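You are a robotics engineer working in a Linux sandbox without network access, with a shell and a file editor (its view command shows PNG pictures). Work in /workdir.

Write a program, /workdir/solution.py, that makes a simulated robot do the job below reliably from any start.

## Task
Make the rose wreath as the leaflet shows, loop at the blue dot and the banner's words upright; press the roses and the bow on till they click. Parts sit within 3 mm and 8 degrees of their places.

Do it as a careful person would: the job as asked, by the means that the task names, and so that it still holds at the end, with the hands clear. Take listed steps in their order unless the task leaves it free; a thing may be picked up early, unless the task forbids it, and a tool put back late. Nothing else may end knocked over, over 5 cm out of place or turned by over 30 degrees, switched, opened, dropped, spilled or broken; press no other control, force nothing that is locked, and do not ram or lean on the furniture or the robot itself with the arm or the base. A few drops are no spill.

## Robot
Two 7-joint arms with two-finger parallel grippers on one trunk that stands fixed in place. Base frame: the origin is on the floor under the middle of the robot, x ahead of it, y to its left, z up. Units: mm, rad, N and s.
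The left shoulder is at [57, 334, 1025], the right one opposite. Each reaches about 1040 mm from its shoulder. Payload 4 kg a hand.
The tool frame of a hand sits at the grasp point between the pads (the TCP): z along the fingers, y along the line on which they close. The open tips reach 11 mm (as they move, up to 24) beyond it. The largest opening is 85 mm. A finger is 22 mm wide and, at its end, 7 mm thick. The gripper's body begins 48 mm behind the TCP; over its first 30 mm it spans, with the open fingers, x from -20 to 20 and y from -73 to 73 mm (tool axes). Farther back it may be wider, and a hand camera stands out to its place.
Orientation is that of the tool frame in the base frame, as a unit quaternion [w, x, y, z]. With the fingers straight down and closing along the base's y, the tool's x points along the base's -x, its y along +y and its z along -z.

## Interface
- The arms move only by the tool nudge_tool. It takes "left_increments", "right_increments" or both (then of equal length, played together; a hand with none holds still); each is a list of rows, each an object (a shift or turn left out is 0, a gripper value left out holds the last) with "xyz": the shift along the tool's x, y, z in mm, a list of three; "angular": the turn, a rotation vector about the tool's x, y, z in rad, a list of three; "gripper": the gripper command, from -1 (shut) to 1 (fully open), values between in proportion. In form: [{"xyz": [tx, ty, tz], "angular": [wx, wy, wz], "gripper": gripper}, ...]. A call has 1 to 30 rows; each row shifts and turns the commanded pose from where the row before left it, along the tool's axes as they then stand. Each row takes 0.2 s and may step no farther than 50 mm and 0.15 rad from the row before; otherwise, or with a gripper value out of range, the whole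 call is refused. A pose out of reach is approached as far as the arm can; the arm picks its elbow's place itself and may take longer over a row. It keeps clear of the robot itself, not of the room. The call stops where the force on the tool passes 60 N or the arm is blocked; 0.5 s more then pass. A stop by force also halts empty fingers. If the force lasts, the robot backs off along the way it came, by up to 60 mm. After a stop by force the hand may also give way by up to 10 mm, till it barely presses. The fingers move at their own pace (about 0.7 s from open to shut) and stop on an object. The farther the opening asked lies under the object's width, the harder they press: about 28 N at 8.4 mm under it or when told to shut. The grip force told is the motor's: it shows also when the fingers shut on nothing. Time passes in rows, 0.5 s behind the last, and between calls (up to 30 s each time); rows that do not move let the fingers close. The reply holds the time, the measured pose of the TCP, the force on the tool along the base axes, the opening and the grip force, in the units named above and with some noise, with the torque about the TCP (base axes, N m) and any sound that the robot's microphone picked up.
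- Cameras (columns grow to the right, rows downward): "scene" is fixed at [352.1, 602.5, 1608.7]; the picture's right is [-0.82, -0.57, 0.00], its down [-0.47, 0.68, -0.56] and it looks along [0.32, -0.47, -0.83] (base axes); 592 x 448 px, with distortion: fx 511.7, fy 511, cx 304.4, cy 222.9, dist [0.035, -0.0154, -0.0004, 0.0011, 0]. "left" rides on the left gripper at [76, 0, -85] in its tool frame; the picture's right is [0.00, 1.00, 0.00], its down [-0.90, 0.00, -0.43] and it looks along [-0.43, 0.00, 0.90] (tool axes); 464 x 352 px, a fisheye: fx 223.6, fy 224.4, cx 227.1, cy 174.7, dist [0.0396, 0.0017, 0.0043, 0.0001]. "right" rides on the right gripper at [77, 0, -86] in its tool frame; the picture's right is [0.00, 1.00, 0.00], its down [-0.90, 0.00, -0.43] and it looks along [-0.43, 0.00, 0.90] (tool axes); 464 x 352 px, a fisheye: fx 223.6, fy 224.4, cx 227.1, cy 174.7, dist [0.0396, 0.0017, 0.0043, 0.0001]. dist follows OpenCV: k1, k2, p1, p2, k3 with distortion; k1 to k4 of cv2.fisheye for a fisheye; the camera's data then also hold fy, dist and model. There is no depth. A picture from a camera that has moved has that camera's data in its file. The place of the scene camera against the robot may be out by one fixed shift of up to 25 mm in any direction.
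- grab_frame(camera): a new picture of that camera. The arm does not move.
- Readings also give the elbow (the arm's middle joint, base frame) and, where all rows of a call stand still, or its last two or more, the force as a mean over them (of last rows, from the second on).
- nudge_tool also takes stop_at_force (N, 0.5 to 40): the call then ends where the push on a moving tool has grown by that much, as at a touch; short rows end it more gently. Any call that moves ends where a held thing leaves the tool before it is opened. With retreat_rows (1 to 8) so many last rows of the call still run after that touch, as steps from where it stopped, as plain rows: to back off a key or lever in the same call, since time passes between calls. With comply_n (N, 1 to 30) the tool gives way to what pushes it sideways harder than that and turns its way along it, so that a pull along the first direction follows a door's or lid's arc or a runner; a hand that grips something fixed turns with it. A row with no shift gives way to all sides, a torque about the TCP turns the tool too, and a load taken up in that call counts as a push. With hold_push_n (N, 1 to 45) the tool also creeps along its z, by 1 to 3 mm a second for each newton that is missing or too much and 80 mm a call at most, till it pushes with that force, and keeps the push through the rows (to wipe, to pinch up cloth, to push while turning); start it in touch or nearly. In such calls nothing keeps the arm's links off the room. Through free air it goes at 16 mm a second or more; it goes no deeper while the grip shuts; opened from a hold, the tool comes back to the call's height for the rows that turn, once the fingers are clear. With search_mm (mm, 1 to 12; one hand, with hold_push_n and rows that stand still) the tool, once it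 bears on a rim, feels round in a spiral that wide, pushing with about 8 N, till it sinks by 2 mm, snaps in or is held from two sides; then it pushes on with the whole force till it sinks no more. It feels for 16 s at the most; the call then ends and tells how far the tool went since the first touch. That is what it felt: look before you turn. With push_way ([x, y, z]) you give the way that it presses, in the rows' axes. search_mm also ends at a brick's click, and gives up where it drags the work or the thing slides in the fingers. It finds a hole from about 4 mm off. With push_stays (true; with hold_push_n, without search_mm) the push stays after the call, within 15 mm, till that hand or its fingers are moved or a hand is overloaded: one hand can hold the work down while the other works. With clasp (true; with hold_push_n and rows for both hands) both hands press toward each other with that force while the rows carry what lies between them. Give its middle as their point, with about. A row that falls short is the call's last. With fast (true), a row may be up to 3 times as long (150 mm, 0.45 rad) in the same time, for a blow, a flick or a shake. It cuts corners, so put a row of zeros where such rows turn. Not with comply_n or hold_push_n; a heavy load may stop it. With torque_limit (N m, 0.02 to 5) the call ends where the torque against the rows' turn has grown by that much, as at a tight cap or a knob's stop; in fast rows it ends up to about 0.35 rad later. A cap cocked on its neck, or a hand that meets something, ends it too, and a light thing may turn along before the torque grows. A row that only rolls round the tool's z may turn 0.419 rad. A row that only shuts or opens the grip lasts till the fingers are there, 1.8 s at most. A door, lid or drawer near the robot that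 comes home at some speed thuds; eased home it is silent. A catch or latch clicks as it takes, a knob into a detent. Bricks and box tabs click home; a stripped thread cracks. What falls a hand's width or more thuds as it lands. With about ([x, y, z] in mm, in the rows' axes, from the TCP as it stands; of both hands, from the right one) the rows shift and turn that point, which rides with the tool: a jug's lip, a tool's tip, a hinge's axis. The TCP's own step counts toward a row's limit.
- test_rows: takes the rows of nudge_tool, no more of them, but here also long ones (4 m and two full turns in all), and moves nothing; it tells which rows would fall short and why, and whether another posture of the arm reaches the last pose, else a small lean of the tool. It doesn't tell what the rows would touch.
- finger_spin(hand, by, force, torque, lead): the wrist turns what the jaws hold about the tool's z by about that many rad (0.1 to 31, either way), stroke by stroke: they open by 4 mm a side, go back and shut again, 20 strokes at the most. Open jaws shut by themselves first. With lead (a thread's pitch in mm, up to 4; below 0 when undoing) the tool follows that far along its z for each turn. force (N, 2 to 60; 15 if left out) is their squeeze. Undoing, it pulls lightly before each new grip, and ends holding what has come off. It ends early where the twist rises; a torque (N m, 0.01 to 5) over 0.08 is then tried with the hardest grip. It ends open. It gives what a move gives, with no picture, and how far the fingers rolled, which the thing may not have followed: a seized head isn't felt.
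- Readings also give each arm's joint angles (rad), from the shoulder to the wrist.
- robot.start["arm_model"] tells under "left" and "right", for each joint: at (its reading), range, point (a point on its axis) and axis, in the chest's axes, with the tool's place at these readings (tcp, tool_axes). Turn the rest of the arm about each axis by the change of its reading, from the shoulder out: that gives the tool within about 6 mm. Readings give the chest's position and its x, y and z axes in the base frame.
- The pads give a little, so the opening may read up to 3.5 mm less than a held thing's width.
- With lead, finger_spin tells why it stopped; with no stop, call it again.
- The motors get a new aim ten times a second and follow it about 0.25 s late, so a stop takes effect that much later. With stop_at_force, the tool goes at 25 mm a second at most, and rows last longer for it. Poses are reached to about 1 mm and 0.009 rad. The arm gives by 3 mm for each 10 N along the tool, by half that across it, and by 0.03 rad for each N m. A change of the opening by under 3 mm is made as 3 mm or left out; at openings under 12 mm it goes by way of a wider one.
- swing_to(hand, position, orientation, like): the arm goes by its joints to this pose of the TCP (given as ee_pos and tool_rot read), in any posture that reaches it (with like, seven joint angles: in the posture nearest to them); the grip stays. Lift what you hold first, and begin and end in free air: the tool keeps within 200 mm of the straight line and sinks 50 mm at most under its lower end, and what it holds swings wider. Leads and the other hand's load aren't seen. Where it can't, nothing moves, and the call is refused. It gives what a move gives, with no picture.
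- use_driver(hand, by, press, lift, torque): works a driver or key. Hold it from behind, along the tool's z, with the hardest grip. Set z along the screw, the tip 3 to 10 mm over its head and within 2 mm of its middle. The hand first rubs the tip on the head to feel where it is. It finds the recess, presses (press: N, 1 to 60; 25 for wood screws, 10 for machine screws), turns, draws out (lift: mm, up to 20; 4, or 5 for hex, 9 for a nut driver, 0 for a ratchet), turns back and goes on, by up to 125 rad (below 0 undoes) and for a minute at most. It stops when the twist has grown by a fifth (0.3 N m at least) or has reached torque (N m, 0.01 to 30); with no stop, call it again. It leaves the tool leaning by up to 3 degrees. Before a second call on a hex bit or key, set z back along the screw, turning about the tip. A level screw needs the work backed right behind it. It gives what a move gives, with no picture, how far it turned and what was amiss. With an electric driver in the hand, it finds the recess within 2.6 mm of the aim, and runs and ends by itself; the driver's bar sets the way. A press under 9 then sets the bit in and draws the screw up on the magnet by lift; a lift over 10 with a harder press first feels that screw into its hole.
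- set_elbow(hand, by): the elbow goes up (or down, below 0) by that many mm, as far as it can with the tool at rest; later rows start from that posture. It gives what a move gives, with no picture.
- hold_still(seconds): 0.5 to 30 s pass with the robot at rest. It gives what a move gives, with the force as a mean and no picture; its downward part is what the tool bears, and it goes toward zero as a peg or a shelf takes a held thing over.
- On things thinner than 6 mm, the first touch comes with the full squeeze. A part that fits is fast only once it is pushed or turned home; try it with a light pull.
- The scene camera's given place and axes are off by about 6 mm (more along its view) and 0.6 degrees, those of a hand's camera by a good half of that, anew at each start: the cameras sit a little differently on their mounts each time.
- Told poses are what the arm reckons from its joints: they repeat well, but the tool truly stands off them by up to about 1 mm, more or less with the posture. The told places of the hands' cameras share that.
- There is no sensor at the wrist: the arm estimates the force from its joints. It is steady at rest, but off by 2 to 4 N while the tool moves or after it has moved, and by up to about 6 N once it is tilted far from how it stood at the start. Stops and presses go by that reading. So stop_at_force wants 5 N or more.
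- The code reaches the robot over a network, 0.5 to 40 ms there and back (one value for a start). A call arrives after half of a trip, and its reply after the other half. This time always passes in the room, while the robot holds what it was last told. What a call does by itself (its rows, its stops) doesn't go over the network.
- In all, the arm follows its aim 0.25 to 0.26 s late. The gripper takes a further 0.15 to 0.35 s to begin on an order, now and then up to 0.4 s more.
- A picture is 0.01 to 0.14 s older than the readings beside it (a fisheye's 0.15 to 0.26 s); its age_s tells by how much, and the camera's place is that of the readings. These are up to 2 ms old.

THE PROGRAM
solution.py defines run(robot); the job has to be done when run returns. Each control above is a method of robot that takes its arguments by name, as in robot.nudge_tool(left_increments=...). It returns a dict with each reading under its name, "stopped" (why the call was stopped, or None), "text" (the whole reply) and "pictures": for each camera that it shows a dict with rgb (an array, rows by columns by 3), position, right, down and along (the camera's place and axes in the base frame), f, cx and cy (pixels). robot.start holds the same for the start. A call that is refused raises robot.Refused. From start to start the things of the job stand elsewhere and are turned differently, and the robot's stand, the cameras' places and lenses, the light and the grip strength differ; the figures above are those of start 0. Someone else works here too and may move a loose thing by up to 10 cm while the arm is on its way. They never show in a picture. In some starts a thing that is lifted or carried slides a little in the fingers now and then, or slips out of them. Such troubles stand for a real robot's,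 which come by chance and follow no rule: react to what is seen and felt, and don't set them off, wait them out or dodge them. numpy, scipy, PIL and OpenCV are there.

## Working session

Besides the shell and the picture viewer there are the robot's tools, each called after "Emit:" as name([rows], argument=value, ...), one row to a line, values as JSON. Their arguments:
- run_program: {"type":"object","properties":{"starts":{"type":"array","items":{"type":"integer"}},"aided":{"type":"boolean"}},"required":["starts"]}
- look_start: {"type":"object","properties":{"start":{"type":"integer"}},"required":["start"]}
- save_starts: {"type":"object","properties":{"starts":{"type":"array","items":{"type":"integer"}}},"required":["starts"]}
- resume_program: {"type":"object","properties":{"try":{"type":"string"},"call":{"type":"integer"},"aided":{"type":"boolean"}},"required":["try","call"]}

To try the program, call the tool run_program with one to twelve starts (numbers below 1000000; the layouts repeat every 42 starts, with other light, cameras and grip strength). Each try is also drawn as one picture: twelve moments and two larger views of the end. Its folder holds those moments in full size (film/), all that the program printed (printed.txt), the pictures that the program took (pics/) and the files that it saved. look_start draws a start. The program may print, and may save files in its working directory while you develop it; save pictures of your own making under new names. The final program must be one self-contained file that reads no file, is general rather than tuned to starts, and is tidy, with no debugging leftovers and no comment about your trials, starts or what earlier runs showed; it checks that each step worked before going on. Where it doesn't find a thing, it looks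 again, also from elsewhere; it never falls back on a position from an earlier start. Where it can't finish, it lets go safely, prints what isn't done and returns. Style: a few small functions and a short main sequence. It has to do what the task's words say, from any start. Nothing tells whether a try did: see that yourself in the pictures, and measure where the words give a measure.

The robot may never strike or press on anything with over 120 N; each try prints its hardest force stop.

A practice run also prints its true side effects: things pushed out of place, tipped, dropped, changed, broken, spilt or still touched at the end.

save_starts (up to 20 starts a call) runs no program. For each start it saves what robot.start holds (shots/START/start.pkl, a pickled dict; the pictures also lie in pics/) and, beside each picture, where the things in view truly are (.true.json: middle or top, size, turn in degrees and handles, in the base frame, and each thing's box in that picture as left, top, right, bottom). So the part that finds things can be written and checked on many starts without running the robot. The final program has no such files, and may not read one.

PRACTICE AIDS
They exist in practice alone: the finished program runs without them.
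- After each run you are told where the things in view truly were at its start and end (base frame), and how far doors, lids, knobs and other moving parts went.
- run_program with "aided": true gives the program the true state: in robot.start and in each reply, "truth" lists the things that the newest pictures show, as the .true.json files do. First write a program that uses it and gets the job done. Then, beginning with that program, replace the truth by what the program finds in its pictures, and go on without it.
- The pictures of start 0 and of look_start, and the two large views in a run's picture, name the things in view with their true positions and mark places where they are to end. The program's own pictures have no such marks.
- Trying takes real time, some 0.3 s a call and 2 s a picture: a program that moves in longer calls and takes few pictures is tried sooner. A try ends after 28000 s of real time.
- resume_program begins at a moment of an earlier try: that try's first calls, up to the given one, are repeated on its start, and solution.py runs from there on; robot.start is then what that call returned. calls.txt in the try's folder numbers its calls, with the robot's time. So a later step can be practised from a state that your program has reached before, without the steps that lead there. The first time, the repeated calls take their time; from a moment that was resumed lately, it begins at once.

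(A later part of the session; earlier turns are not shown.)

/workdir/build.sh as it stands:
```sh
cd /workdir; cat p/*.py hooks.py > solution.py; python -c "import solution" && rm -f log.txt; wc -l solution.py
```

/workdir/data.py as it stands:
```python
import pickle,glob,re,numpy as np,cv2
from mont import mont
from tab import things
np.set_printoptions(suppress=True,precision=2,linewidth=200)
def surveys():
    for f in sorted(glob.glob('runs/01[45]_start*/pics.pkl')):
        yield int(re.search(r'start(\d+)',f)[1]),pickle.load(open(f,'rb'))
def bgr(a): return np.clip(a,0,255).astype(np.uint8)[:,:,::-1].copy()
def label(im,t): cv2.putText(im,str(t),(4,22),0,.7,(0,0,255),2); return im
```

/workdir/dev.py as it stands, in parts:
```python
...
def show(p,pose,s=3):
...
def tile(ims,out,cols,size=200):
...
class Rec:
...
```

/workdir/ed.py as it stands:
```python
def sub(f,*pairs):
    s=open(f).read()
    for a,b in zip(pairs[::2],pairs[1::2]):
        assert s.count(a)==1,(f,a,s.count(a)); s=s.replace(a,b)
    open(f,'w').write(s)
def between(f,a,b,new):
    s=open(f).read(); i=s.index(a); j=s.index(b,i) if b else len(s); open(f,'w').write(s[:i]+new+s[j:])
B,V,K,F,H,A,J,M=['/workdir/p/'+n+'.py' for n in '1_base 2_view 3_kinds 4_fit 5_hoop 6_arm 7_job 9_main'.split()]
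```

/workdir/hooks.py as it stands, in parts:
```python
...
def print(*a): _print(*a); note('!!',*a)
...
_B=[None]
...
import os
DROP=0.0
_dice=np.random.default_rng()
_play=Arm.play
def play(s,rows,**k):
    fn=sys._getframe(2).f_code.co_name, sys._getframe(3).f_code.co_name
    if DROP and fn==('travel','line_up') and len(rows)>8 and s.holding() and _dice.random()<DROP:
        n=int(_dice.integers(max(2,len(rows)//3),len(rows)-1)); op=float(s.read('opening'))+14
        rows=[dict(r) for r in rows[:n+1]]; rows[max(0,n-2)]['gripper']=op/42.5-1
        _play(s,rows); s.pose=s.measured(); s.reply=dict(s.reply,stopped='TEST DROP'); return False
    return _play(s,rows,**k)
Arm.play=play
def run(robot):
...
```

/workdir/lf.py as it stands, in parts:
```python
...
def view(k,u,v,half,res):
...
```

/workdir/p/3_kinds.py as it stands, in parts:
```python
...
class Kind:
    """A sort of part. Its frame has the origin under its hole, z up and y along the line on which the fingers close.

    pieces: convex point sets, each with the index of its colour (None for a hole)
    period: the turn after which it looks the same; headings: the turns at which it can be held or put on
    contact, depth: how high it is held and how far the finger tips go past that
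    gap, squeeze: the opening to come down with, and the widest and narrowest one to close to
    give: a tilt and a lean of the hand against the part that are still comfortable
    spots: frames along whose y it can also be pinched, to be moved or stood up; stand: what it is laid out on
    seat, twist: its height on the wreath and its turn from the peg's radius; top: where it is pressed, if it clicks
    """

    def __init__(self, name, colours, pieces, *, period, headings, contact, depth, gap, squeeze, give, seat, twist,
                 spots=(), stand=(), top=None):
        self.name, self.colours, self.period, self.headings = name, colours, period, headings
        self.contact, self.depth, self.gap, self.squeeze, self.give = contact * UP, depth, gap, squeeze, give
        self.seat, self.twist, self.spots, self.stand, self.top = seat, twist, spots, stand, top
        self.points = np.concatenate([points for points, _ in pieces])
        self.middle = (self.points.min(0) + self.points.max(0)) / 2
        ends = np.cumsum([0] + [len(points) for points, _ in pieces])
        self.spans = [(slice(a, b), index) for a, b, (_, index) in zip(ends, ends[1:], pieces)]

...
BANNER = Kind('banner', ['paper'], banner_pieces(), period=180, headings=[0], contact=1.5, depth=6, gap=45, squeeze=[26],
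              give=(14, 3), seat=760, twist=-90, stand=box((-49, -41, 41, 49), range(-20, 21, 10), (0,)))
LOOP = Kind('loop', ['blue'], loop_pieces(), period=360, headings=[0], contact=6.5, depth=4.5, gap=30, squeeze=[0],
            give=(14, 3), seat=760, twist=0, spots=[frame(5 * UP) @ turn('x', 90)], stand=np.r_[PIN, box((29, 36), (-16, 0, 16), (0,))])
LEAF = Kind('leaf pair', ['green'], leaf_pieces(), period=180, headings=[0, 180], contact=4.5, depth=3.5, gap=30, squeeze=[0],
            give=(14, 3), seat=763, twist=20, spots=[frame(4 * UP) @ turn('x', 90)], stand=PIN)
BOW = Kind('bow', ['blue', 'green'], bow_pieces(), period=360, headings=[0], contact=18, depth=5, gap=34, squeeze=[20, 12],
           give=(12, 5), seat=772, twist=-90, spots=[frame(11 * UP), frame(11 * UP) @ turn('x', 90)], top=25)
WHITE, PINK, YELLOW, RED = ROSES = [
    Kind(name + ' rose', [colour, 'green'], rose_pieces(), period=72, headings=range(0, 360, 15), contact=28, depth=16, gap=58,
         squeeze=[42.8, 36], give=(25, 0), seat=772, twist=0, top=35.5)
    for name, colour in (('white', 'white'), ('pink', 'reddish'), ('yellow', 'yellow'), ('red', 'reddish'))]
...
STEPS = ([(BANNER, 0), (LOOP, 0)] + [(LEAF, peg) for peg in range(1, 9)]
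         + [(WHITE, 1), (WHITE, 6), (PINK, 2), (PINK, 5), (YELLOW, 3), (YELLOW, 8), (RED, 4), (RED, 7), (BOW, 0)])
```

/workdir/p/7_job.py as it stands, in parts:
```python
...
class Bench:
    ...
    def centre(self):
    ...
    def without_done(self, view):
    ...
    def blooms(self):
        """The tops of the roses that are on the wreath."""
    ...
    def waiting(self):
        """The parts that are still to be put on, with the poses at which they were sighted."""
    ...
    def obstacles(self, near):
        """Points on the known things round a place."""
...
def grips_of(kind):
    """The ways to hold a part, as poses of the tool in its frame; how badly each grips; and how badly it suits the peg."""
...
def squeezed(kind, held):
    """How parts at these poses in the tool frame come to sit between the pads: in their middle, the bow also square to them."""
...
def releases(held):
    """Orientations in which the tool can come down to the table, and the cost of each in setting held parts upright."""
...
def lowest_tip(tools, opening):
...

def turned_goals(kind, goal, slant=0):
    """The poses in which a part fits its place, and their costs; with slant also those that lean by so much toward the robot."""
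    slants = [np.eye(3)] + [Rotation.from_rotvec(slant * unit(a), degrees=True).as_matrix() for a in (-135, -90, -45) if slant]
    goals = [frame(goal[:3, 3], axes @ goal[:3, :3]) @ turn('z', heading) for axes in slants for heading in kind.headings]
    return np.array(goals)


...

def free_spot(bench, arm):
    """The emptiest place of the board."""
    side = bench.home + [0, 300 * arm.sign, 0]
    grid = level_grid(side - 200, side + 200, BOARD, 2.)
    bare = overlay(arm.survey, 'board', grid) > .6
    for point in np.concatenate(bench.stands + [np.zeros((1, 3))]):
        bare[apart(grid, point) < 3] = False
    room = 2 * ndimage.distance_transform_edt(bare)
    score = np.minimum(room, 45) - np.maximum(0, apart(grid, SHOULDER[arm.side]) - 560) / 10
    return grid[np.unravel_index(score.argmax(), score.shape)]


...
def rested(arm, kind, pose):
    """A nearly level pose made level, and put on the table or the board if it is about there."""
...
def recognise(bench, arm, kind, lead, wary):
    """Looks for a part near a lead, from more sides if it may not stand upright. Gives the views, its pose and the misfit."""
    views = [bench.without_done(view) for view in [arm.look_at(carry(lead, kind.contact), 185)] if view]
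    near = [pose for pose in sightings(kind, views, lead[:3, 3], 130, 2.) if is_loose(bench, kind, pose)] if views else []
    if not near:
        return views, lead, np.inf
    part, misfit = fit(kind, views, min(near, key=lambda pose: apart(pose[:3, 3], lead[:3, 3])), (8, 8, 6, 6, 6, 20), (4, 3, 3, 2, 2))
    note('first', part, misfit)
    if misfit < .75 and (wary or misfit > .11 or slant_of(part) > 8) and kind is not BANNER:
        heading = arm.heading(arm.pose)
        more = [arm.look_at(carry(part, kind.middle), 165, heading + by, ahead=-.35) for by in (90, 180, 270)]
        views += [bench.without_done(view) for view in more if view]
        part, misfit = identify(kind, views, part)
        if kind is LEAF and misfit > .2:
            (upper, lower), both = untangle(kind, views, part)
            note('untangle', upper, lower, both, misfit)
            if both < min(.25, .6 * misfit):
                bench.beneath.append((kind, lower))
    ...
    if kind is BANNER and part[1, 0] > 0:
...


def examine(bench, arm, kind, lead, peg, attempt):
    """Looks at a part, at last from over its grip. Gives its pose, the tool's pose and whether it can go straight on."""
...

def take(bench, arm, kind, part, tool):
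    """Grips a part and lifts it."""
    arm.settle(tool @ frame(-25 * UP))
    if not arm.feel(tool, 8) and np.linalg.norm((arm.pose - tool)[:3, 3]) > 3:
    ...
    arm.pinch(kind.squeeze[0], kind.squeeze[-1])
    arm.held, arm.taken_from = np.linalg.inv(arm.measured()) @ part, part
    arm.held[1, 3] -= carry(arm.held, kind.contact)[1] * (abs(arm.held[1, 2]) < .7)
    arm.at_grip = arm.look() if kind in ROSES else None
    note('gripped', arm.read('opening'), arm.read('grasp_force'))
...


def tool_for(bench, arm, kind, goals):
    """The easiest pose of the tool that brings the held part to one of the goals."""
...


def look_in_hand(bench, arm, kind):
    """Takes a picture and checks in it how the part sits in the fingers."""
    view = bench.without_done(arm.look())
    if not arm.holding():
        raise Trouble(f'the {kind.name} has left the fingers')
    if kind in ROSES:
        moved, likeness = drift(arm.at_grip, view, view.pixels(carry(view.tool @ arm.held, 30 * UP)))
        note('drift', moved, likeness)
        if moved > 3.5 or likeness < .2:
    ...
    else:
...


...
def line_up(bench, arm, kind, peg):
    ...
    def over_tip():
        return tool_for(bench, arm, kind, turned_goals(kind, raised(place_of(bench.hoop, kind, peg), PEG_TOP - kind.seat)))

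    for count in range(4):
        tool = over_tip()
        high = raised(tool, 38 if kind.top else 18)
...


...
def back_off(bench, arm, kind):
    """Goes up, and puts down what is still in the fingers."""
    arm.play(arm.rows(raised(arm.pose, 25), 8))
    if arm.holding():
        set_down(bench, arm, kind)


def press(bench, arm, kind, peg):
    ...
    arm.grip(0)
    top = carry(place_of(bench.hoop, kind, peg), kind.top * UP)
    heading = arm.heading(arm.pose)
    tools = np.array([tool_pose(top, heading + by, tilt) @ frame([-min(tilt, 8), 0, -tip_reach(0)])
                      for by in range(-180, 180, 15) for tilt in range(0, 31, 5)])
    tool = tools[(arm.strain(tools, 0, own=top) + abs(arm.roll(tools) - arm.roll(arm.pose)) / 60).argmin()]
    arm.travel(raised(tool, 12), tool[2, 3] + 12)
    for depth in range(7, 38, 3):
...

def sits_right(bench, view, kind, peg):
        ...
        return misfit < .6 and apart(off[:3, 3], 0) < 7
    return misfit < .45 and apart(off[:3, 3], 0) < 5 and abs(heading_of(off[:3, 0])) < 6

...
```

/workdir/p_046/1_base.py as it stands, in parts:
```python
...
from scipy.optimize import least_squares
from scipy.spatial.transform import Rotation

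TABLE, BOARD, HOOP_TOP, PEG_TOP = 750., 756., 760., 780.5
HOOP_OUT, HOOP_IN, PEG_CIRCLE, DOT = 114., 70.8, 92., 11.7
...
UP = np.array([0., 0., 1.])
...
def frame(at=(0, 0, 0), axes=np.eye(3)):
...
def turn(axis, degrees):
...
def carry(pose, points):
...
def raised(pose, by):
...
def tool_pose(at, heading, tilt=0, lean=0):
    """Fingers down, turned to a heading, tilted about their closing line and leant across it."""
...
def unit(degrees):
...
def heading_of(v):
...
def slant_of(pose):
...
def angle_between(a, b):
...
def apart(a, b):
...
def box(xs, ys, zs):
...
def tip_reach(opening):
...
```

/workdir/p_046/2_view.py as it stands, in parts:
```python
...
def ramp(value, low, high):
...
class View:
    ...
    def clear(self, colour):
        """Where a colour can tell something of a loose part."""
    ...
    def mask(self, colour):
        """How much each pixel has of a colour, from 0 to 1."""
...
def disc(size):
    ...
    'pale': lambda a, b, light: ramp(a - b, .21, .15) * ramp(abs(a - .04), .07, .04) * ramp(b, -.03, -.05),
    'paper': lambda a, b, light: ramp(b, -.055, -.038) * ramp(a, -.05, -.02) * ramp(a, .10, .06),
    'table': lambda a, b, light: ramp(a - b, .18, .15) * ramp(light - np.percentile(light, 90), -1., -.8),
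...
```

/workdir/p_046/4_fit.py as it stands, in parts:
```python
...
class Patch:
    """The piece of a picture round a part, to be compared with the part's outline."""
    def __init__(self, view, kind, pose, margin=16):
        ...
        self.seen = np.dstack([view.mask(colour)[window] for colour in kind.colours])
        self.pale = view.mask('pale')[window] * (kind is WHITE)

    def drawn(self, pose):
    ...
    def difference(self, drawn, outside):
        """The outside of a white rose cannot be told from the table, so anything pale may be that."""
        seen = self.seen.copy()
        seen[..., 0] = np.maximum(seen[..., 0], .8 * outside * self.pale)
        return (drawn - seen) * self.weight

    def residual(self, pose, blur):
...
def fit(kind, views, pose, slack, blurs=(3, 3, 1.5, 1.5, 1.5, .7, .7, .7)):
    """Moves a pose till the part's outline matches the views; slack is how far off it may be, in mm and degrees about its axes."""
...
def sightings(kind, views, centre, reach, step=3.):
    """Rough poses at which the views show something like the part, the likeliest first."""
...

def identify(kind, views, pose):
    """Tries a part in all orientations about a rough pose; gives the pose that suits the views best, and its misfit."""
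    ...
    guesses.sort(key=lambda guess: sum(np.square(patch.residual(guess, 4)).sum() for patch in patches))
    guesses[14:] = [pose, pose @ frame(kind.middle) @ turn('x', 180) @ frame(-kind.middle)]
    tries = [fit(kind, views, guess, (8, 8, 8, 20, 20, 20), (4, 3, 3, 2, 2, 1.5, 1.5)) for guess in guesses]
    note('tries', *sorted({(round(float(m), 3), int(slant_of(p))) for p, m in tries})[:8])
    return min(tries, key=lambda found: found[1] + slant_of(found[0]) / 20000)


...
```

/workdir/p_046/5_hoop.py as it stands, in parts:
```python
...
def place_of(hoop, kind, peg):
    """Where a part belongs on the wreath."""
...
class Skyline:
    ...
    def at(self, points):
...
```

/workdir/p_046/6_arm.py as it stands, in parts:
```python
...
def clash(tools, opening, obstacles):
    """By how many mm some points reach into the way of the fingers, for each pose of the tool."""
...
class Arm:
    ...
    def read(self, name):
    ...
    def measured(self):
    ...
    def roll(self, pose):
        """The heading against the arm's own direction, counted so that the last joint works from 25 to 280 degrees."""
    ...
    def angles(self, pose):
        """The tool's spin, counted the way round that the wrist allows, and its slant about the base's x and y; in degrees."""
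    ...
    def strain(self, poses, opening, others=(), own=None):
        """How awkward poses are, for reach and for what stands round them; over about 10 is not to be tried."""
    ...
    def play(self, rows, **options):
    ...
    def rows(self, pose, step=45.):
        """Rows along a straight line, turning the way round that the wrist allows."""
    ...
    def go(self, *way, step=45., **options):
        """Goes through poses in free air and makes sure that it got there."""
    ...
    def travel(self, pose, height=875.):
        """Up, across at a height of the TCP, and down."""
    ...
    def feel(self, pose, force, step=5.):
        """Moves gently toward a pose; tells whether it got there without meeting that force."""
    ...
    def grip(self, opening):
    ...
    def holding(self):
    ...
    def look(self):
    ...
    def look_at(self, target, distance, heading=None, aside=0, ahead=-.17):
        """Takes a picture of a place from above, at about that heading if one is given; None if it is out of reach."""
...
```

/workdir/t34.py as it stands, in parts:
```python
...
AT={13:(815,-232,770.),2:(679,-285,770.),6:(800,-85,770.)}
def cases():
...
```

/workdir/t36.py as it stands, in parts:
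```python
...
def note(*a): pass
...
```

```bash
cd /workdir && python - <<'E'
from ed import *
between(J,"def turned_goals(","def free_spot(",'''def tools_for(bench, arm, kind, goal, held):
    """The poses of the tool that bring a part to its goal, for each way it may be turned there and each way it is held; their costs.

    Where the arm is too short, the part leans by a few degrees toward the shoulder.
    """
    tools = np.array([goal @ turn('z', heading) for heading in kind.headings])[:, None] @ np.linalg.inv(held)
    wrist, about = arm.wrist(tools).reshape(-1, 3) + 38 * UP, frame(goal[:3, 3])
    short = np.clip((np.linalg.norm(wrist, axis=1) - 712) / 5.5, 0, 5)
    leans = np.tile(np.eye(4), (len(short), 1, 1))
    leans[:, :3, :3] = Rotation.from_rotvec(short[:, None] * unit(heading_of(wrist) - 90), degrees=True).as_matrix()
    tools = about @ leans.reshape(tools.shape) @ np.linalg.inv(about) @ tools
    return tools, arm.strain(tools, kind.gap, bench.blooms(), goal[:3, 3]) + short.reshape(tools.shape[:2])


def choose_grip(bench, arm, kind, part, goal, noise):
    """The pose to take a part with so that it can be brought to its goal, or without one stood up.

    Also gives the cost of that, and how much of it is owed to things in the way.
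    """
    grips, loose, unsuited = grips_of(kind)
    tools = part @ grips
    contact = carry(part, kind.contact)
    level = HOOP_TOP + 3 if apart(contact, bench.centre()) < 135 else BOARD
    floor = max(TABLE + .8, min(contact[2] - 2.5, level + 1.2))
    if kind is BOW and slant_of(part) < 35:
        floor = contact[2] - kind.depth - .3  # over its tails
    lift = np.maximum(0, floor - np.minimum(lowest_tip(tools, kind.squeeze[-1]), lowest_tip(tools, kind.gap)))
    tools[:, :3, 3] -= tools[:, :3, 2] * lift[:, None]
    held = squeezed(kind, np.linalg.inv(tools) @ part)
    near = [carry(lead, other.top * UP) for other, lead in bench.waiting() if other.top and 30 < apart(lead[:3, 3], contact) < 140]
    costs = loose + (2 * lift / kind.depth) ** 2 + arm.strain(tools, kind.gap, near + bench.blooms(), contact)
    costs += abs(arm.roll(tools) - arm.roll(arm.pose)) / 150 + 1e3 * (slant_of(tools) < 105)
    costs += releases(held)[1].min(1) / 2 if goal is None else unsuited
    best = np.argsort(costs)[:300]
    unhindered = costs[best] + (0 if goal is None else tools_for(bench, arm, kind, goal, held[best])[1].min(0))
    costs = unhindered + 3 * clash(tools[best], kind.gap, bench.obstacles(contact))
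    pick = (costs + noise * bench.dice.random(len(costs))).argmin()
    return tools[best[pick]], costs[pick], costs.min() - unhindered.min()


''')
between(J,"def examine(","def take(",'''def can_be_dragged(bench, kind, part, hindrance):
    """Whether a fallen part is so hemmed in that it is better slid clear first; on the wreath that is a last resort."""
    fallen = slant_of(part) > 35 if kind.top else kind is not BANNER and carry(part, kind.points)[:, 2].min() < BOARD + 4.5
    on_wreath = HOOP_IN < apart(carry(part, kind.middle), bench.centre()) < HOOP_OUT
    return hindrance > 40 if on_wreath else fallen and hindrance > 5


def examine(bench, arm, kind, lead, peg, attempt):
    """Looks at a part, at last from over its grip.

    Gives its pose, the tool's pose (None if it is to be dragged clear) and whether it can go straight to its peg.
    """
    arm.grip(kind.gap)
    bench.beneath.clear()
    views, part, misfit = recognise(bench, arm, kind, lead, attempt > 0)
    hover, noise = None, attempt
    for _ in range(4):
        if misfit > min(.3 + .03 * attempt, .45):
            note('poor', part, misfit)
            return None
        tool, cost, hindrance = choose_grip(bench, arm, kind, rested(arm, kind, part), place_of(bench.hoop, kind, peg), noise)
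        direct = kind is BANNER or cost < 12 + 4 * attempt and slant_of(part) < (15 if kind in ROSES else 40)
        if not direct:
            tool, cost, hindrance = choose_grip(bench, arm, kind, rested(arm, kind, part), None, noise)
        note('plan', kind.name, part, misfit, direct, cost, hindrance, arm.angles(tool))
        if (attempt % 4 < 3 or cost > 60) and can_be_dragged(bench, kind, part, hindrance):
            return part, None, False
        if cost > 60:
            return None
        if hover is not None and np.linalg.norm((tool @ frame(-32 * UP) - hover)[:3, 3]) < 12 and angle_between(tool, hover) < 20:
            return part, tool, direct
        hover = tool @ frame(-32 * UP)
        arm.travel(hover, max(hover[2, 3] + 20, 850))
        views.append(bench.without_done(arm.look()))
        part, misfit = fit(kind, views, part, (5, 5, 8, kind.rolls, 6, 10))
        level = rested(arm, kind, part)
        if level is not part:
            part, misfit = fit(kind, views, level, (5, 5, .1 if level[2, 3] in (TABLE, BOARD) else 3, .2, .2, 10), (1.5, .7, .7))
        noise = 0
    return None


def finger_tips_on(bench, arm, spots):
    """The easiest pose in which the shut finger tips touch one of some spots from above; the first spot is preferred."""
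    heading = arm.heading(arm.pose)
    tools = np.array([tool_pose(spot, heading + by, tilt) @ frame([-min(tilt, 8), 0, -tip_reach(0)])
                      for spot in spots for by in range(-180, 180, 15) for tilt in range(0, 31, 5)])
    costs = arm.strain(tools, 0, own=spots[0]) + abs(arm.roll(tools) - arm.roll(arm.pose)) / 60
    costs += 3 * clash(tools, 0, bench.obstacles(spots[0])) + np.repeat(apart(spots, spots[0]) / 3, len(tools) / len(spots))
    return tools[costs.argmin()]


def drag_clear(bench, arm, kind, part):
    """Slides a part out from among other things, under the shut finger tips."""
    points, middle = carry(part, kind.points), carry(part, kind.middle)
    ways = 32 * unit(np.arange(0, 360, 15.))
    passing = points + ways[:, None, None] * np.array([.2, .5, 1])[:, None, None]
    room = np.minimum(KDTree(bench.obstacles(middle)[:, :2]).query(passing[..., :2])[0].min(-1), 20).sum(-1)
    room -= 30 * (bench.skyline.at(passing).max((1, 2)) > 830)
    room -= np.maximum(0, min(middle[0], arm.board[:, 0].min() + 15) - (middle + ways)[:, 0])  # the table's edge
    way = ways[(room - ways[:, 0] / 10).argmax()]
    top = np.r_[middle[:2], points[apart(points, middle) < 14, 2].max()]
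    tool = finger_tips_on(bench, arm, np.r_[[top], top + 8 * unit(np.arange(0, 360, 60.))])
    note('drag', way, tool)
    arm.grip(0)
    arm.travel(raised(tool, 10))
    arm.feel(raised(tool, -1), 6, 2)
    arm.play([{}] * 3 + arm.rows(frame(way) @ arm.pose, 3), hold_push_n=6)
    note('dragged', arm.measured(), arm.read('force'))
    arm.pose = arm.measured()
    arm.leads[kind][0] = frame(way) @ part
    arm.go(raised(arm.pose, 30), step=10)


''')
sub(J,"""    arm.held, arm.taken_from = np.linalg.inv(arm.measured()) @ part, part
    arm.held[1, 3] -= carry(arm.held, kind.contact)[1] * (abs(arm.held[1, 2]) < .7)
""","""    arm.held, arm.taken_from = squeezed(kind, np.linalg.inv(arm.measured()) @ part[None])[0], part
""",
"(8, 8, 6, 6, 6, 20), (4, 3, 3, 2, 2))","(8, 8, 6, kind.rolls, 6, 20), (4, 3, 3, 2, 2))",
"""        return tool_for(bench, arm, kind, turned_goals(kind, raised(place_of(bench.hoop, kind, peg), PEG_TOP - kind.seat)))
""","""        tools, costs = tools_for(bench, arm, kind, raised(place_of(bench.hoop, kind, peg), PEG_TOP - kind.seat), arm.held[None])
        return tools[(costs + abs(arm.roll(tools) - arm.roll(arm.pose)) / 150).argmin(), 0]
""",
"""    top = carry(place_of(bench.hoop, kind, peg), kind.top * UP)
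    heading = arm.heading(arm.pose)
    tools = np.array([tool_pose(top, heading + by, tilt) @ frame([-min(tilt, 8), 0, -tip_reach(0)])
                      for by in range(-180, 180, 15) for tilt in range(0, 31, 5)])
    tool = tools[(arm.strain(tools, 0, own=top) + abs(arm.roll(tools) - arm.roll(arm.pose)) / 60).argmin()]
""","""    tool = finger_tips_on(bench, arm, carry(place_of(bench.hoop, kind, peg), kind.top * UP[None]))
""",
"""    for count in range(4):
        found = next(""","""    for count in range(6):
        found = next(""",
"""        take(bench, arm, kind, part, tool)
        arm.leads[kind].pop(0)
""","""        if tool is None:
            drag_clear(bench, arm, kind, part)
            continue
        take(bench, arm, kind, part, tool)
        arm.leads[kind].pop(0)
""",
"abs(heading_of(off[:3, 0])) < 6","abs(heading_of(off[:3, 0])) < 5",
"""    arm.play(arm.rows(raised(arm.pose, 25), 8))
    if arm.holding():
""","""    if not arm.holding():
        arm.grip(max(kind.gap, arm.read('opening')))
    arm.play(arm.rows(raised(arm.pose, 25), 8))
    if arm.holding():
""",
'''    """Goes up, and puts down what is still in the fingers."""''','''    """Goes up with open fingers, or else puts down what is still in them."""''')
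between(J,"def tool_for(bench, arm, kind, goals):","def look_in_hand(","")
sub(K,"""spots=(), stand=(), top=None):""","""spots=(), stand=(), top=None, rolls=6):""",
"""self.seat, self.twist, self.spots, self.stand, self.top = seat, twist, spots, stand, top""","""self.seat, self.twist, self.spots, self.stand, self.top, self.rolls = seat, twist, spots, stand, top, rolls""",
"""top: where it is pressed, if it clicks
""","""top: where it is pressed, if it clicks
    rolls: by how many degrees it is apt to be off level about its x
""",
"twist=-90, stand=box((-49","twist=-90, rolls=.5, stand=box((-49")
sub(B,"from scipy.spatial.transform","from scipy.spatial import KDTree\nfrom scipy.spatial.transform")
sub(F,"""    return min(tries, key=lambda found: found[1] + slant_of(found[0]) / 20000)
""","""    afloat = [max(0, carry(pose, kind.points)[:, 2].min() - BOARD - 1) * (kind in ROSES) for pose, _ in tries]
    return tries[np.argmin([misfit + slant_of(pose) / 20000 + by / 150 for (pose, misfit), by in zip(tries, afloat)])]
""")
E
grep -n "turned_goals\|tool_for(" p/*.py; cat t34.py; python t36.py
```

```text
from dev import *
AT={13:(815,-232,770.),2:(679,-285,770.),6:(800,-85,770.)}
def cases():
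    for s in (55,97,139,181,44,86,128,48,132,174):
        R=Rec('046_start%d'%s); n=len(R.views); yield s,R,np.array(AT[s%42]),[R.v(i) for i in range(n-4,n)]
if __name__=='__main__':
    A=[]
    for s,R,at,V in cases():
        for v in V[:3]:
            u=v.pixels(at); c=lambda im: cv2.resize(cv2.getRectSubPix(np.float32(im),(110,110),tuple(map(float,u))),None,fx=1.4,fy=1.4,interpolation=cv2.INTER_CUBIC)
            A.append(label(bgr(c(v.rgb)),s))
            red,green,blue=np.moveaxis(cv2.GaussianBlur(v.rgb,(0,0),1.),-1,0); L=red+green+blue+6; a=(red-green)/L; b=(blue-green)/L
            A.append(bgr(c(np.dstack([(a+.0)*2500,v.mask('white')*120,(-b)*2000]))))
    mont(A,'v/a.png',12,1)
55 14 [4] first 0.42 [ 811.3 -240.1  771.4] slant 72 head -44 low 747.7 m 0.20 4.9s
97 13 [2] first 0.44 [ 814.4 -236.9  770.7] slant 69 head -32 low 747.5 m 0.16 4.9s
139 14 [2] first 0.30 [ 815.4 -233.2  774.6] slant 66 head -19 low 751.4 m 0.13 5.0s
181 15 [2] first 0.74 [ 817.6 -227.8  772.3] slant 70 head -3 low 748.7 m 0.19 5.2s
44 19 [6] first 0.37 [ 679.4 -279.9  769.8] slant 58 head 86 low 749.0 m 0.20 5.0s
86 19 [9] first 0.48 [ 673.4 -280.   770.2] slant 61 head 101 low 747.8 m 0.34 5.8s
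128 23 [11] first 0.50 [ 676.7 -279.7  771.1] slant 54 head 94 low 749.2 m 0.28 5.2s
48 21 [1] first 0.17 [771.8 -84.7 778.2] slant 54 head -133 low 756.4 m 0.21 5.9s
132 18 [1] first 0.17 [776.1 -78.6 775.2] slant 58 head 96 low 753.7 m 0.21 6.2s
174 17 [1] first 0.18 [777.2 -78.3 773.1] slant 61 head 95 low 750.9 m 0.21 5.5s
13 12 [7] first 0.39 [ 815.1 -236.9  771.5] slant 65 head -30 low 748.6 m 0.28 5.6s
```

```bash
cd /workdir && cat > t37.py <<'E'
from t34 import *
import dev
def note(*a): pass
dev.note=note
A=[]
for s,R,at,V in cases():
    if s not in (48,132,86,55): continue
    near=sightings(WHITE,V[:1],at,130,2.); near=min(near,key=lambda p:apart(p[:3,3],at))
    p,m=fit(WHITE,V[:1],near,(8,8,6,6,6,20),(4,3,3,2,2))
    T=[]; f0=dev.fit
    def f(*a): r=f0(*a); T.append(r); return r
    dev.fit=f; q,m2=identify(WHITE,V,p); dev.fit=f0
    print(s,[(round(float(m),2),int(slant_of(p)),int(heading_of(p[:3,2])),int(carry(p,WHITE.points)[:,2].min())) for p,m in sorted(T[1:],key=lambda t:t[1])])
    for v in V[:4]: im,mm=show(Patch(v,WHITE,q),q); A+=[label(im,s),mm]
tile(A,'v/a.png',8,190)
E
python t37.py
```

```text
55 [(0.2, 72, -43, 747), (0.2, 70, -37, 747), (0.21, 66, -17, 751), (0.21, 73, -4, 746), (0.21, 71, -4, 748), (0.21, 67, -18, 751), (0.21, 73, -4, 746), (0.21, 67, -14, 750), (0.21, 70, -9, 748), (0.21, 73, -4, 746), (0.21, 67, -18, 750), (0.21, 68, -15, 749), (0.21, 74, -1, 746), (0.22, 71, -8, 748), (0.22, 69, -12, 749), (0.99, 105, 171, 747)]
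86 [(0.34, 61, 101, 747), (0.34, 62, 104, 748), (0.34, 63, 104, 748), (0.34, 63, 104, 748), (0.34, 62, 104, 747), (0.34, 63, 104, 748), (0.34, 63, 105, 748), (0.35, 61, 102, 747), (0.35, 59, 102, 748), (0.35, 64, 105, 748), (0.35, 63, 105, 748), (0.35, 63, 105, 747), (0.35, 62, 106, 747), (0.36, 61, 109, 748), (0.36, 62, 109, 747), (0.72, 135, -17, 747)]
48 [(0.19, 51, -124, 763), (0.2, 53, -125, 764), (0.2, 52, -125, 763), (0.21, 55, -127, 762), (0.21, 54, -129, 760), (0.21, 54, -129, 760), (0.21, 55, -132, 758), (0.21, 54, -130, 759), (0.21, 54, -129, 759), (0.21, 54, -130, 758), (0.21, 54, -132, 756), (0.22, 55, -128, 760), (0.22, 55, -130, 758), (0.22, 54, -129, 758), (0.23, 53, -125, 762), (0.64, 144, 3, 747)]
132 [(0.21, 57, 95, 753), (0.21, 57, 95, 754), (0.25, 56, -125, 763), (0.26, 58, -128, 759), (0.26, 57, -129, 759), (0.26, 58, -129, 758), (0.26, 56, -129, 757), (0.26, 56, -128, 759), (0.26, 58, -130, 757), (0.26, 58, -130, 757), (0.26, 57, -132, 757), (0.26, 57, -129, 758), (0.27, 57, -129, 758), (0.27, 58, -127, 760), (0.28, 57, -126, 760), (0.52, 134, 35, 747)]
```

View /workdir/v/a.png

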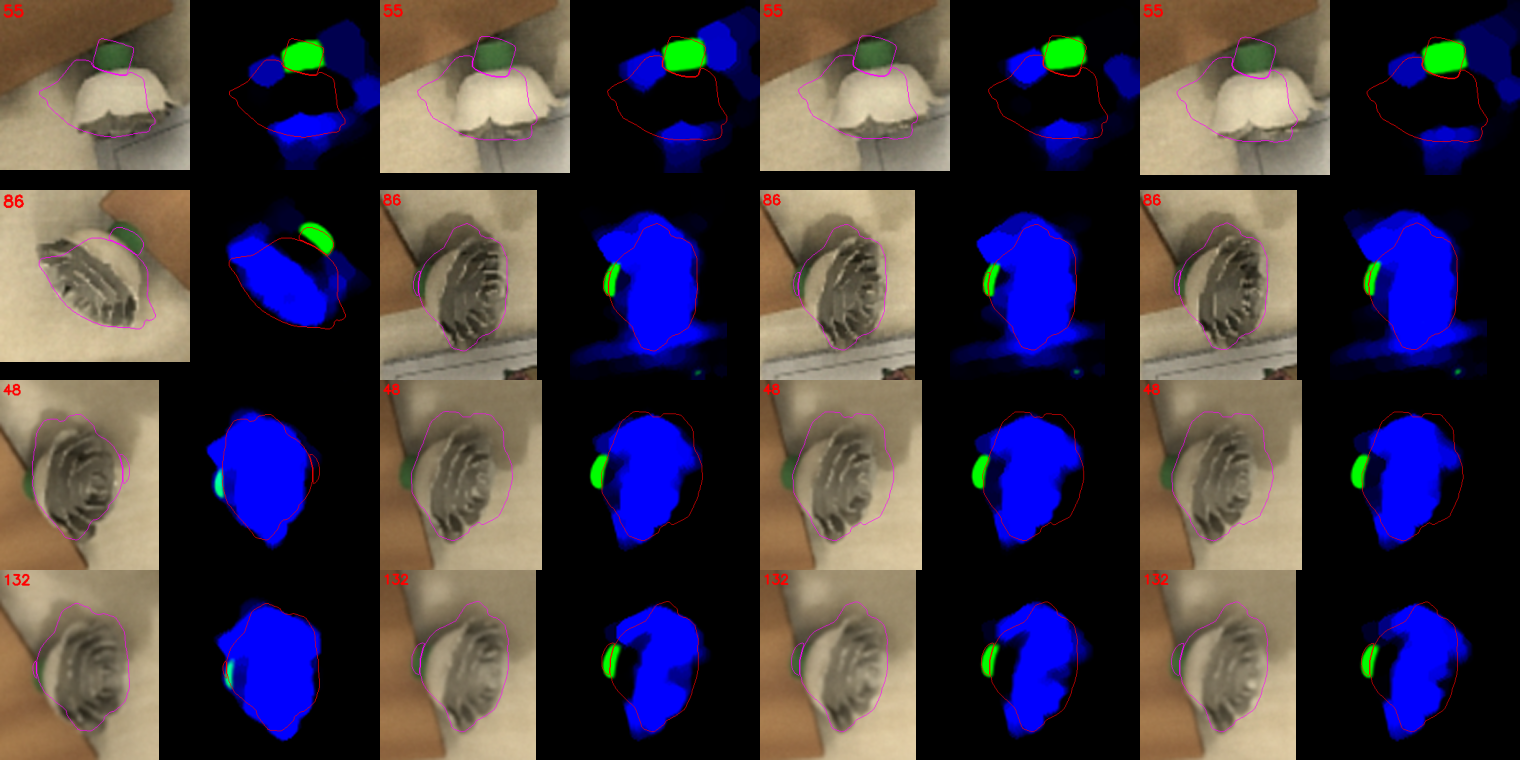

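```bash
cd /workdir && python - <<'E'
from ed import *
sub(F,"""        self.pale = view.mask('pale')[window] * (kind is WHITE)
""","""        self.pale, self.even = view.mask('pale')[window], view.mask('even')[window]
""",
'''        """The outside of a white rose cannot be told from the table, so anything pale may be that."""
        seen = self.seen.copy()
        seen[..., 0] = np.maximum(seen[..., 0], .8 * outside * self.pale)
        return (drawn - seen) * self.weight
''','''        """The outside of a white rose has the table's colour, so anything pale may be that, but its outline has to be on an edge."""
        if self.kind is not WHITE:
            return (drawn - self.seen) * self.weight
        bloom, stalk = np.moveaxis(drawn, -1, 0)
        wrong = bloom - np.maximum(self.seen[..., 0], .8 * outside * self.pale)
        return np.dstack([np.maximum(wrong, SH * wrong), stalk - self.seen[..., 1], EW * bloom * (1 - bloom) * self.even]) * self.weight[..., [0, 1, 0]]
''',
"""    guesses[14:] = [pose,""","""    guesses = distinct(guesses[:200], [2] if kind in ROSES else [0, 2])
    guesses[14:] = [pose,""",
"def identify(kind, views, pose):",'''def distinct(poses, axes):
    """Leaves out each pose whose axes point nearly as those of an earlier one."""
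    kept = []
    for pose in poses:
        if all((pose * other)[:3, axes].sum(0).min() < .96 for other in kept):
            kept.append(pose)
    return kept


def identify(kind, views, pose):''')
sub(V,"""    'paper':""","""    'even': lambda a, b, light: ramp(cv2.dilate(np.hypot(*np.gradient(light)), disc(3)), E1, E0),
    'paper':""")
sub(J,"""        more = [arm.look_at(carry(part, kind.middle), 165, heading + by, ahead=-.35) for by in (90, 180, 270)]
""","""        more = [arm.look_at(carry(part, kind.middle), 165, heading + by, aside, -.35) for by, aside in ((90, .35), (180, 0), (270, -.35))]
""")
E
cat > t38.py <<'E'
from t34 import *
import dev,sys
def note(*a): pass
dev.note=note
dev.SH,dev.EW,dev.E0,dev.E1=map(float,sys.argv[1:5])
C=[(s,at,V) for s,R,at,V in cases()]
R=Rec('044_start13'); C.append((13,np.array(AT[13]),[R.v(i) for i in (99,100,101,102)]))
A=[];o=[]
for s,at,V in C:
    near=sightings(WHITE,V[:1],at,130,2.); near=min(near,key=lambda p:apart(p[:3,3],at))
    p,m=fit(WHITE,V[:1],near,(8,8,6,6,6,20),(4,3,3,2,2))
    q,m2=identify(WHITE,V,p)
    o.append('%d:%.2f %s s%.0f h%.0f l%.0f m%.2f'%(s,m,carry(q,WHITE.contact).round().astype(int),slant_of(q),heading_of(q[:3,2]),carry(q,WHITE.points)[:,2].min(),m2))
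    for v in V[:2]: P=Patch(v,WHITE,q); im,mm=show(P,q); mm[...,2]=np.maximum(mm[...,2],cv2.resize(np.uint8(200*(1-P.even)),mm.shape[1::-1])); A+=[label(im,s),mm]
print(sys.argv[1:],*o,sep='\n')
tile(A,'v/a.png',8,170)
E
(python t38.py 1 0 .015 .04 > o1.txt &  python t38.py .5 8 .015 .04 > o2.txt; wait); paste o1.txt o2.txt;  python t38.py .5 8 .015 .04 >/dev/null
```

```text
['1', '0', '.015', '.04']	['.5', '8', '.015', '.04']
55:0.42 [ 809 -242  772] s74 h-52 l748 m0.19	55:0.39 [ 817 -230  771] s67 h-12 l748 m0.13
97:0.44 [ 815 -237  771] s69 h-31 l747 m0.16	97:0.38 [ 817 -231  771] s66 h-15 l748 m0.12
139:0.30 [ 814 -235  775] s66 h-24 l752 m0.14	139:0.35 [ 817 -232  771] s66 h-15 l748 m0.12
181:0.74 [ 817 -230  773] s68 h-10 l750 m0.20	181:0.39 [ 818 -232  771] s66 h-14 l748 m0.11
44:0.37 [ 679 -280  770] s59 h87 l749 m0.20	44:0.46 [ 679 -280  768] s63 h86 l748 m0.08
86:0.48 [ 676 -280  769] s63 h97 l748 m0.31	86:0.54 [ 679 -280  768] s62 h88 l748 m0.11
128:0.50 [ 677 -280  770] s55 h93 l749 m0.29	128:0.63 [ 678 -280  770] s60 h90 l748 m0.11
48:0.17 [775 -79 776] s58 h97 l754 m0.20	48:0.21 [782 -79 770] s63 h88 l748 m0.10
132:0.17 [777 -79 774] s58 h93 l753 m0.21	132:0.20 [782 -79 770] s62 h87 l748 m0.11
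174:0.18 [777 -78 774] s61 h95 l751 m0.21	174:0.23 [784 -79 769] s64 h84 l748 m0.10
13:0.39 [ 816 -234  772] s63 h-22 l749 m0.24	13:0.37 [ 817 -232  771] s63 h-16 l748 m0.12
```

View /workdir/v/a.png

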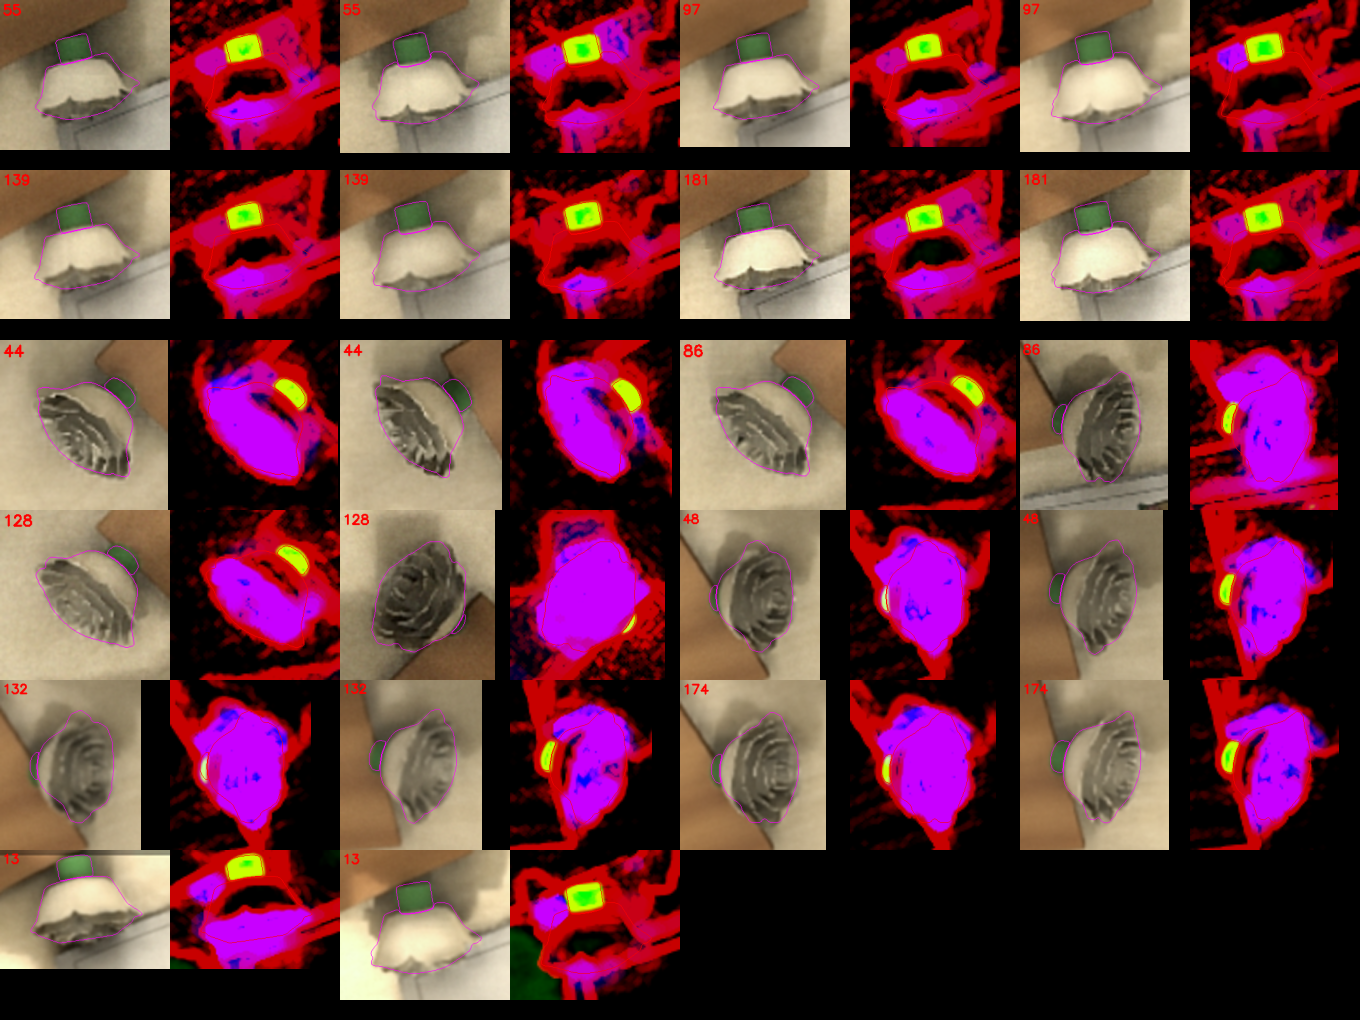

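```bash
cd /workdir && python - <<'E'
from ed import *
sub(F,"SH * wrong",".5 * wrong","EW * bloom","8 * bloom")
sub(V,"E1, E0","0.04, .015".replace("0.04",".04"))
E
cat > t39.py <<'E'
from dev import *
import dev
def note(*a): pass
dev.note=note
for d in sorted(glob.glob('runs/04[345]*')):
    R=Rec(d[5:]); o=[]
    for fn,k,vs,pose,slack,(p,m),c in R.fits:
        if k=='white rose' and fn in('recognise',) :
            q,m2=fit(WHITE,[R.v(i) for i in vs],pose,slack,(4,3,3,2,2))
            o.append('%s%.2f>%.2f(%.1f,s%.0f)'%('' if m<.2 else str(p[:2,3].round().astype(int)),m,m2,apart(carry(p,WHITE.contact),carry(q,WHITE.contact)),slant_of(q)))
    print(d[5:],*o[:9])
E
python t39.py
```

```text
043_start10
043_start11 0.02>0.02(0.3,s0) 0.05>0.02(0.2,s0)
043_start12 0.02>0.02(0.2,s0) 0.06>0.03(0.6,s2)
043_start9 0.02>0.02(0.2,s0) 0.02>0.02(0.4,s0)
044_start111 0.02>0.02(0.2,s0) 0.08>0.04(0.5,s1)
044_start13 0.03>0.02(0.4,s1) [882 -42]0.76>0.74(1.6,s3) [ 813 -233]0.56>0.34(1.8,s20) [ 892 -175]0.47>0.44(3.1,s6) [882 -42]0.76>0.78(3.9,s3) [ 895 -175]0.51>0.44(2.4,s4) [ 823 -231]0.49>0.44(11.5,s25) [857  74]0.42>0.37(2.5,s4) [ 473 -434]0.61>0.60(3.4,s21)
044_start14 0.02>0.02(0.2,s0) 0.03>0.03(0.9,s1) [884 -31]0.86>0.89(3.3,s16) [ 940 -458]0.70>0.57(7.2,s7) 0.02>0.02(0.4,s0)
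044_start15 0.03>0.02(0.3,s0) 0.02>0.02(0.3,s1)
044_start16 0.02>0.02(0.3,s0) 0.02>0.03(0.2,s1)
044_start57 0.03>0.03(0.1,s2) 0.03>0.02(0.4,s1)
045_start20 0.02>0.02(0.4,s0) 0.02>0.02(0.3,s0)
045_start21 0.02>0.02(0.3,s0) 0.03>0.03(0.4,s1)
045_start22 0.02>0.02(0.2,s0) 0.04>0.03(0.3,s1)
045_start23 0.02>0.02(0.2,s0) 0.02>0.02(0.3,s0)
045_start26
045_start28 0.02>0.02(0.2,s0) 0.02>0.03(0.3,s1)
045_start33 0.02>0.02(0.3,s1) 0.02>0.03(0.2,s0)
045_start35 0.02>0.02(0.2,s0) 0.02>0.02(0.2,s0) [ 352 -329]0.54>0.65(3.9,s19) [ 361 -412]0.33>0.48(2.2,s10) [ 767 -441]0.46>0.27(2.3,s10) [ 790 -137]0.58>0.64(2.1,s9) 0.02>0.02(0.2,s0)
045_start38 0.03>0.03(0.1,s1) 0.02>0.02(0.4,s1)
045_start41 0.02>0.02(0.2,s0) 0.09>0.04(1.6,s2)
```

```bash
cd /workdir && cat > t40.py <<'E'
from dev import *
import dev
def note(*a): pass
dev.note=note
A=[]
for d in ('044_start13','044_start14','045_start35'):
    R=Rec(d); seen=set()
    for fn,k,vs,pose,slack,(p,m),c in R.fits:
        if k=='white rose' and fn=='identify' and c not in seen and len(seen)<9:
            seen.add(c); V=[R.v(i) for i in vs]
            q,m2=identify(WHITE,V,pose); print(d,c,carry(q,WHITE.contact).round(),'%.2f'%m2,round(slant_of(q)),carry(q,WHITE.points)[:,2].min().round())
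            im,mm=show(Patch(V[0],WHITE,q),q); A+=[label(im,'%d %.2f'%(c,m2)),mm]
tile(A,'v/a.png',8,150)
E
python t40.py
```

```text
044_start13 369 [ 817. -232.  771.] 0.12 64 748.0
044_start13 376 [ 900. -175.  776.] 0.62 27 748.0
044_start13 392 [ 900. -180.  776.] 0.43 22 747.0
044_start13 401 [ 818. -230.  771.] 0.13 66 748.0
044_start13 419 [863.  80. 776.] 0.29 12 748.0
044_start13 429 [ 482. -434.  770.] 0.84 78 747.0
044_start13 436 [892. -53. 775.] 0.81 36 748.0
044_start13 448 [ 423. -380.  771.] 0.99 67 748.0
044_start13 458 [ 454. -112.  758.] 0.83 148 747.0
044_start14 333 [ 941. -463.  776.] 0.48 11 748.0
045_start35 337 [ 350. -333.  773.] 0.68 43 748.0
045_start35 346 [ 350. -405.  774.] 0.60 38 748.0
045_start35 356 [ 758. -449.  777.] 0.34 19 748.0
045_start35 362 [ 793. -149.  777.] 0.47 9 748.0
```

View /workdir/v/a.png

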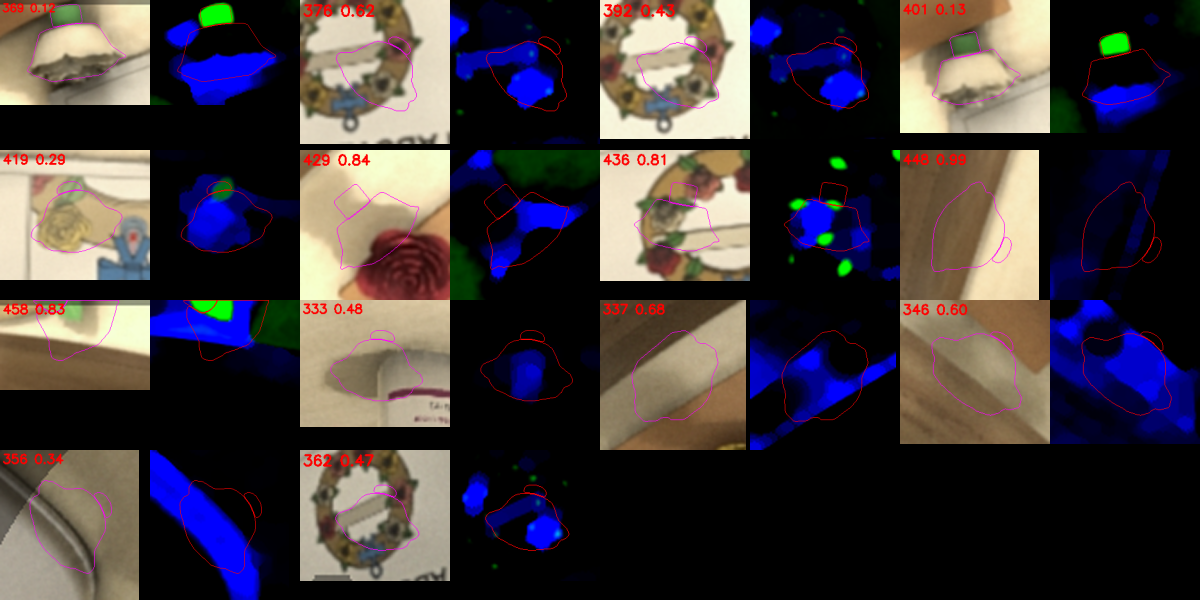

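```bash
cd /workdir && python - <<'E'
from ed import *
sub(J,"if misfit > min(.3 + .03 * attempt, .45):","if misfit > min(.3 + .03 * attempt, .45) * (.6 if kind is WHITE else 1):")
sub('/workdir/hooks.py',"DROP=0.0\n","DROP=0.0\nLIFT=0.7\nONLY=(LOOP,LEAF)\nif ONLY: STEPS[:]=[s for s in STEPS if s[0] in ONLY or s[0] is BANNER]\n_lifted=set()\n",
"    return _play(s,rows,**k)\nArm.play","""    if LIFT and fn==('go','take')[::1] and False: pass
    if LIFT and sys._getframe(1).f_code.co_name=='go' and fn[0]=='take' and s.holding() and _B[0].done and len(_B[0].done) not in _lifted:
        _lifted.add(len(_B[0].done))
        if _dice.random()<LIFT:
            op=float(s.read('opening'))+14; d=_dice.normal(0,7,2).tolist()
            _play(s,rows[:-2]+[{'xyz':d+[0.]},{},{'gripper':op/42.5-1},{},{}]); s.pose=s.measured(); s.reply=dict(s.reply,stopped='TEST DROP'); return False
    return _play(s,rows,**k)
Arm.play""")
sub('/workdir/hooks.py',"    if LIFT and fn==('go','take')[::1] and False: pass\n","")
E
sh build.sh
```

```text
1508 solution.py
```

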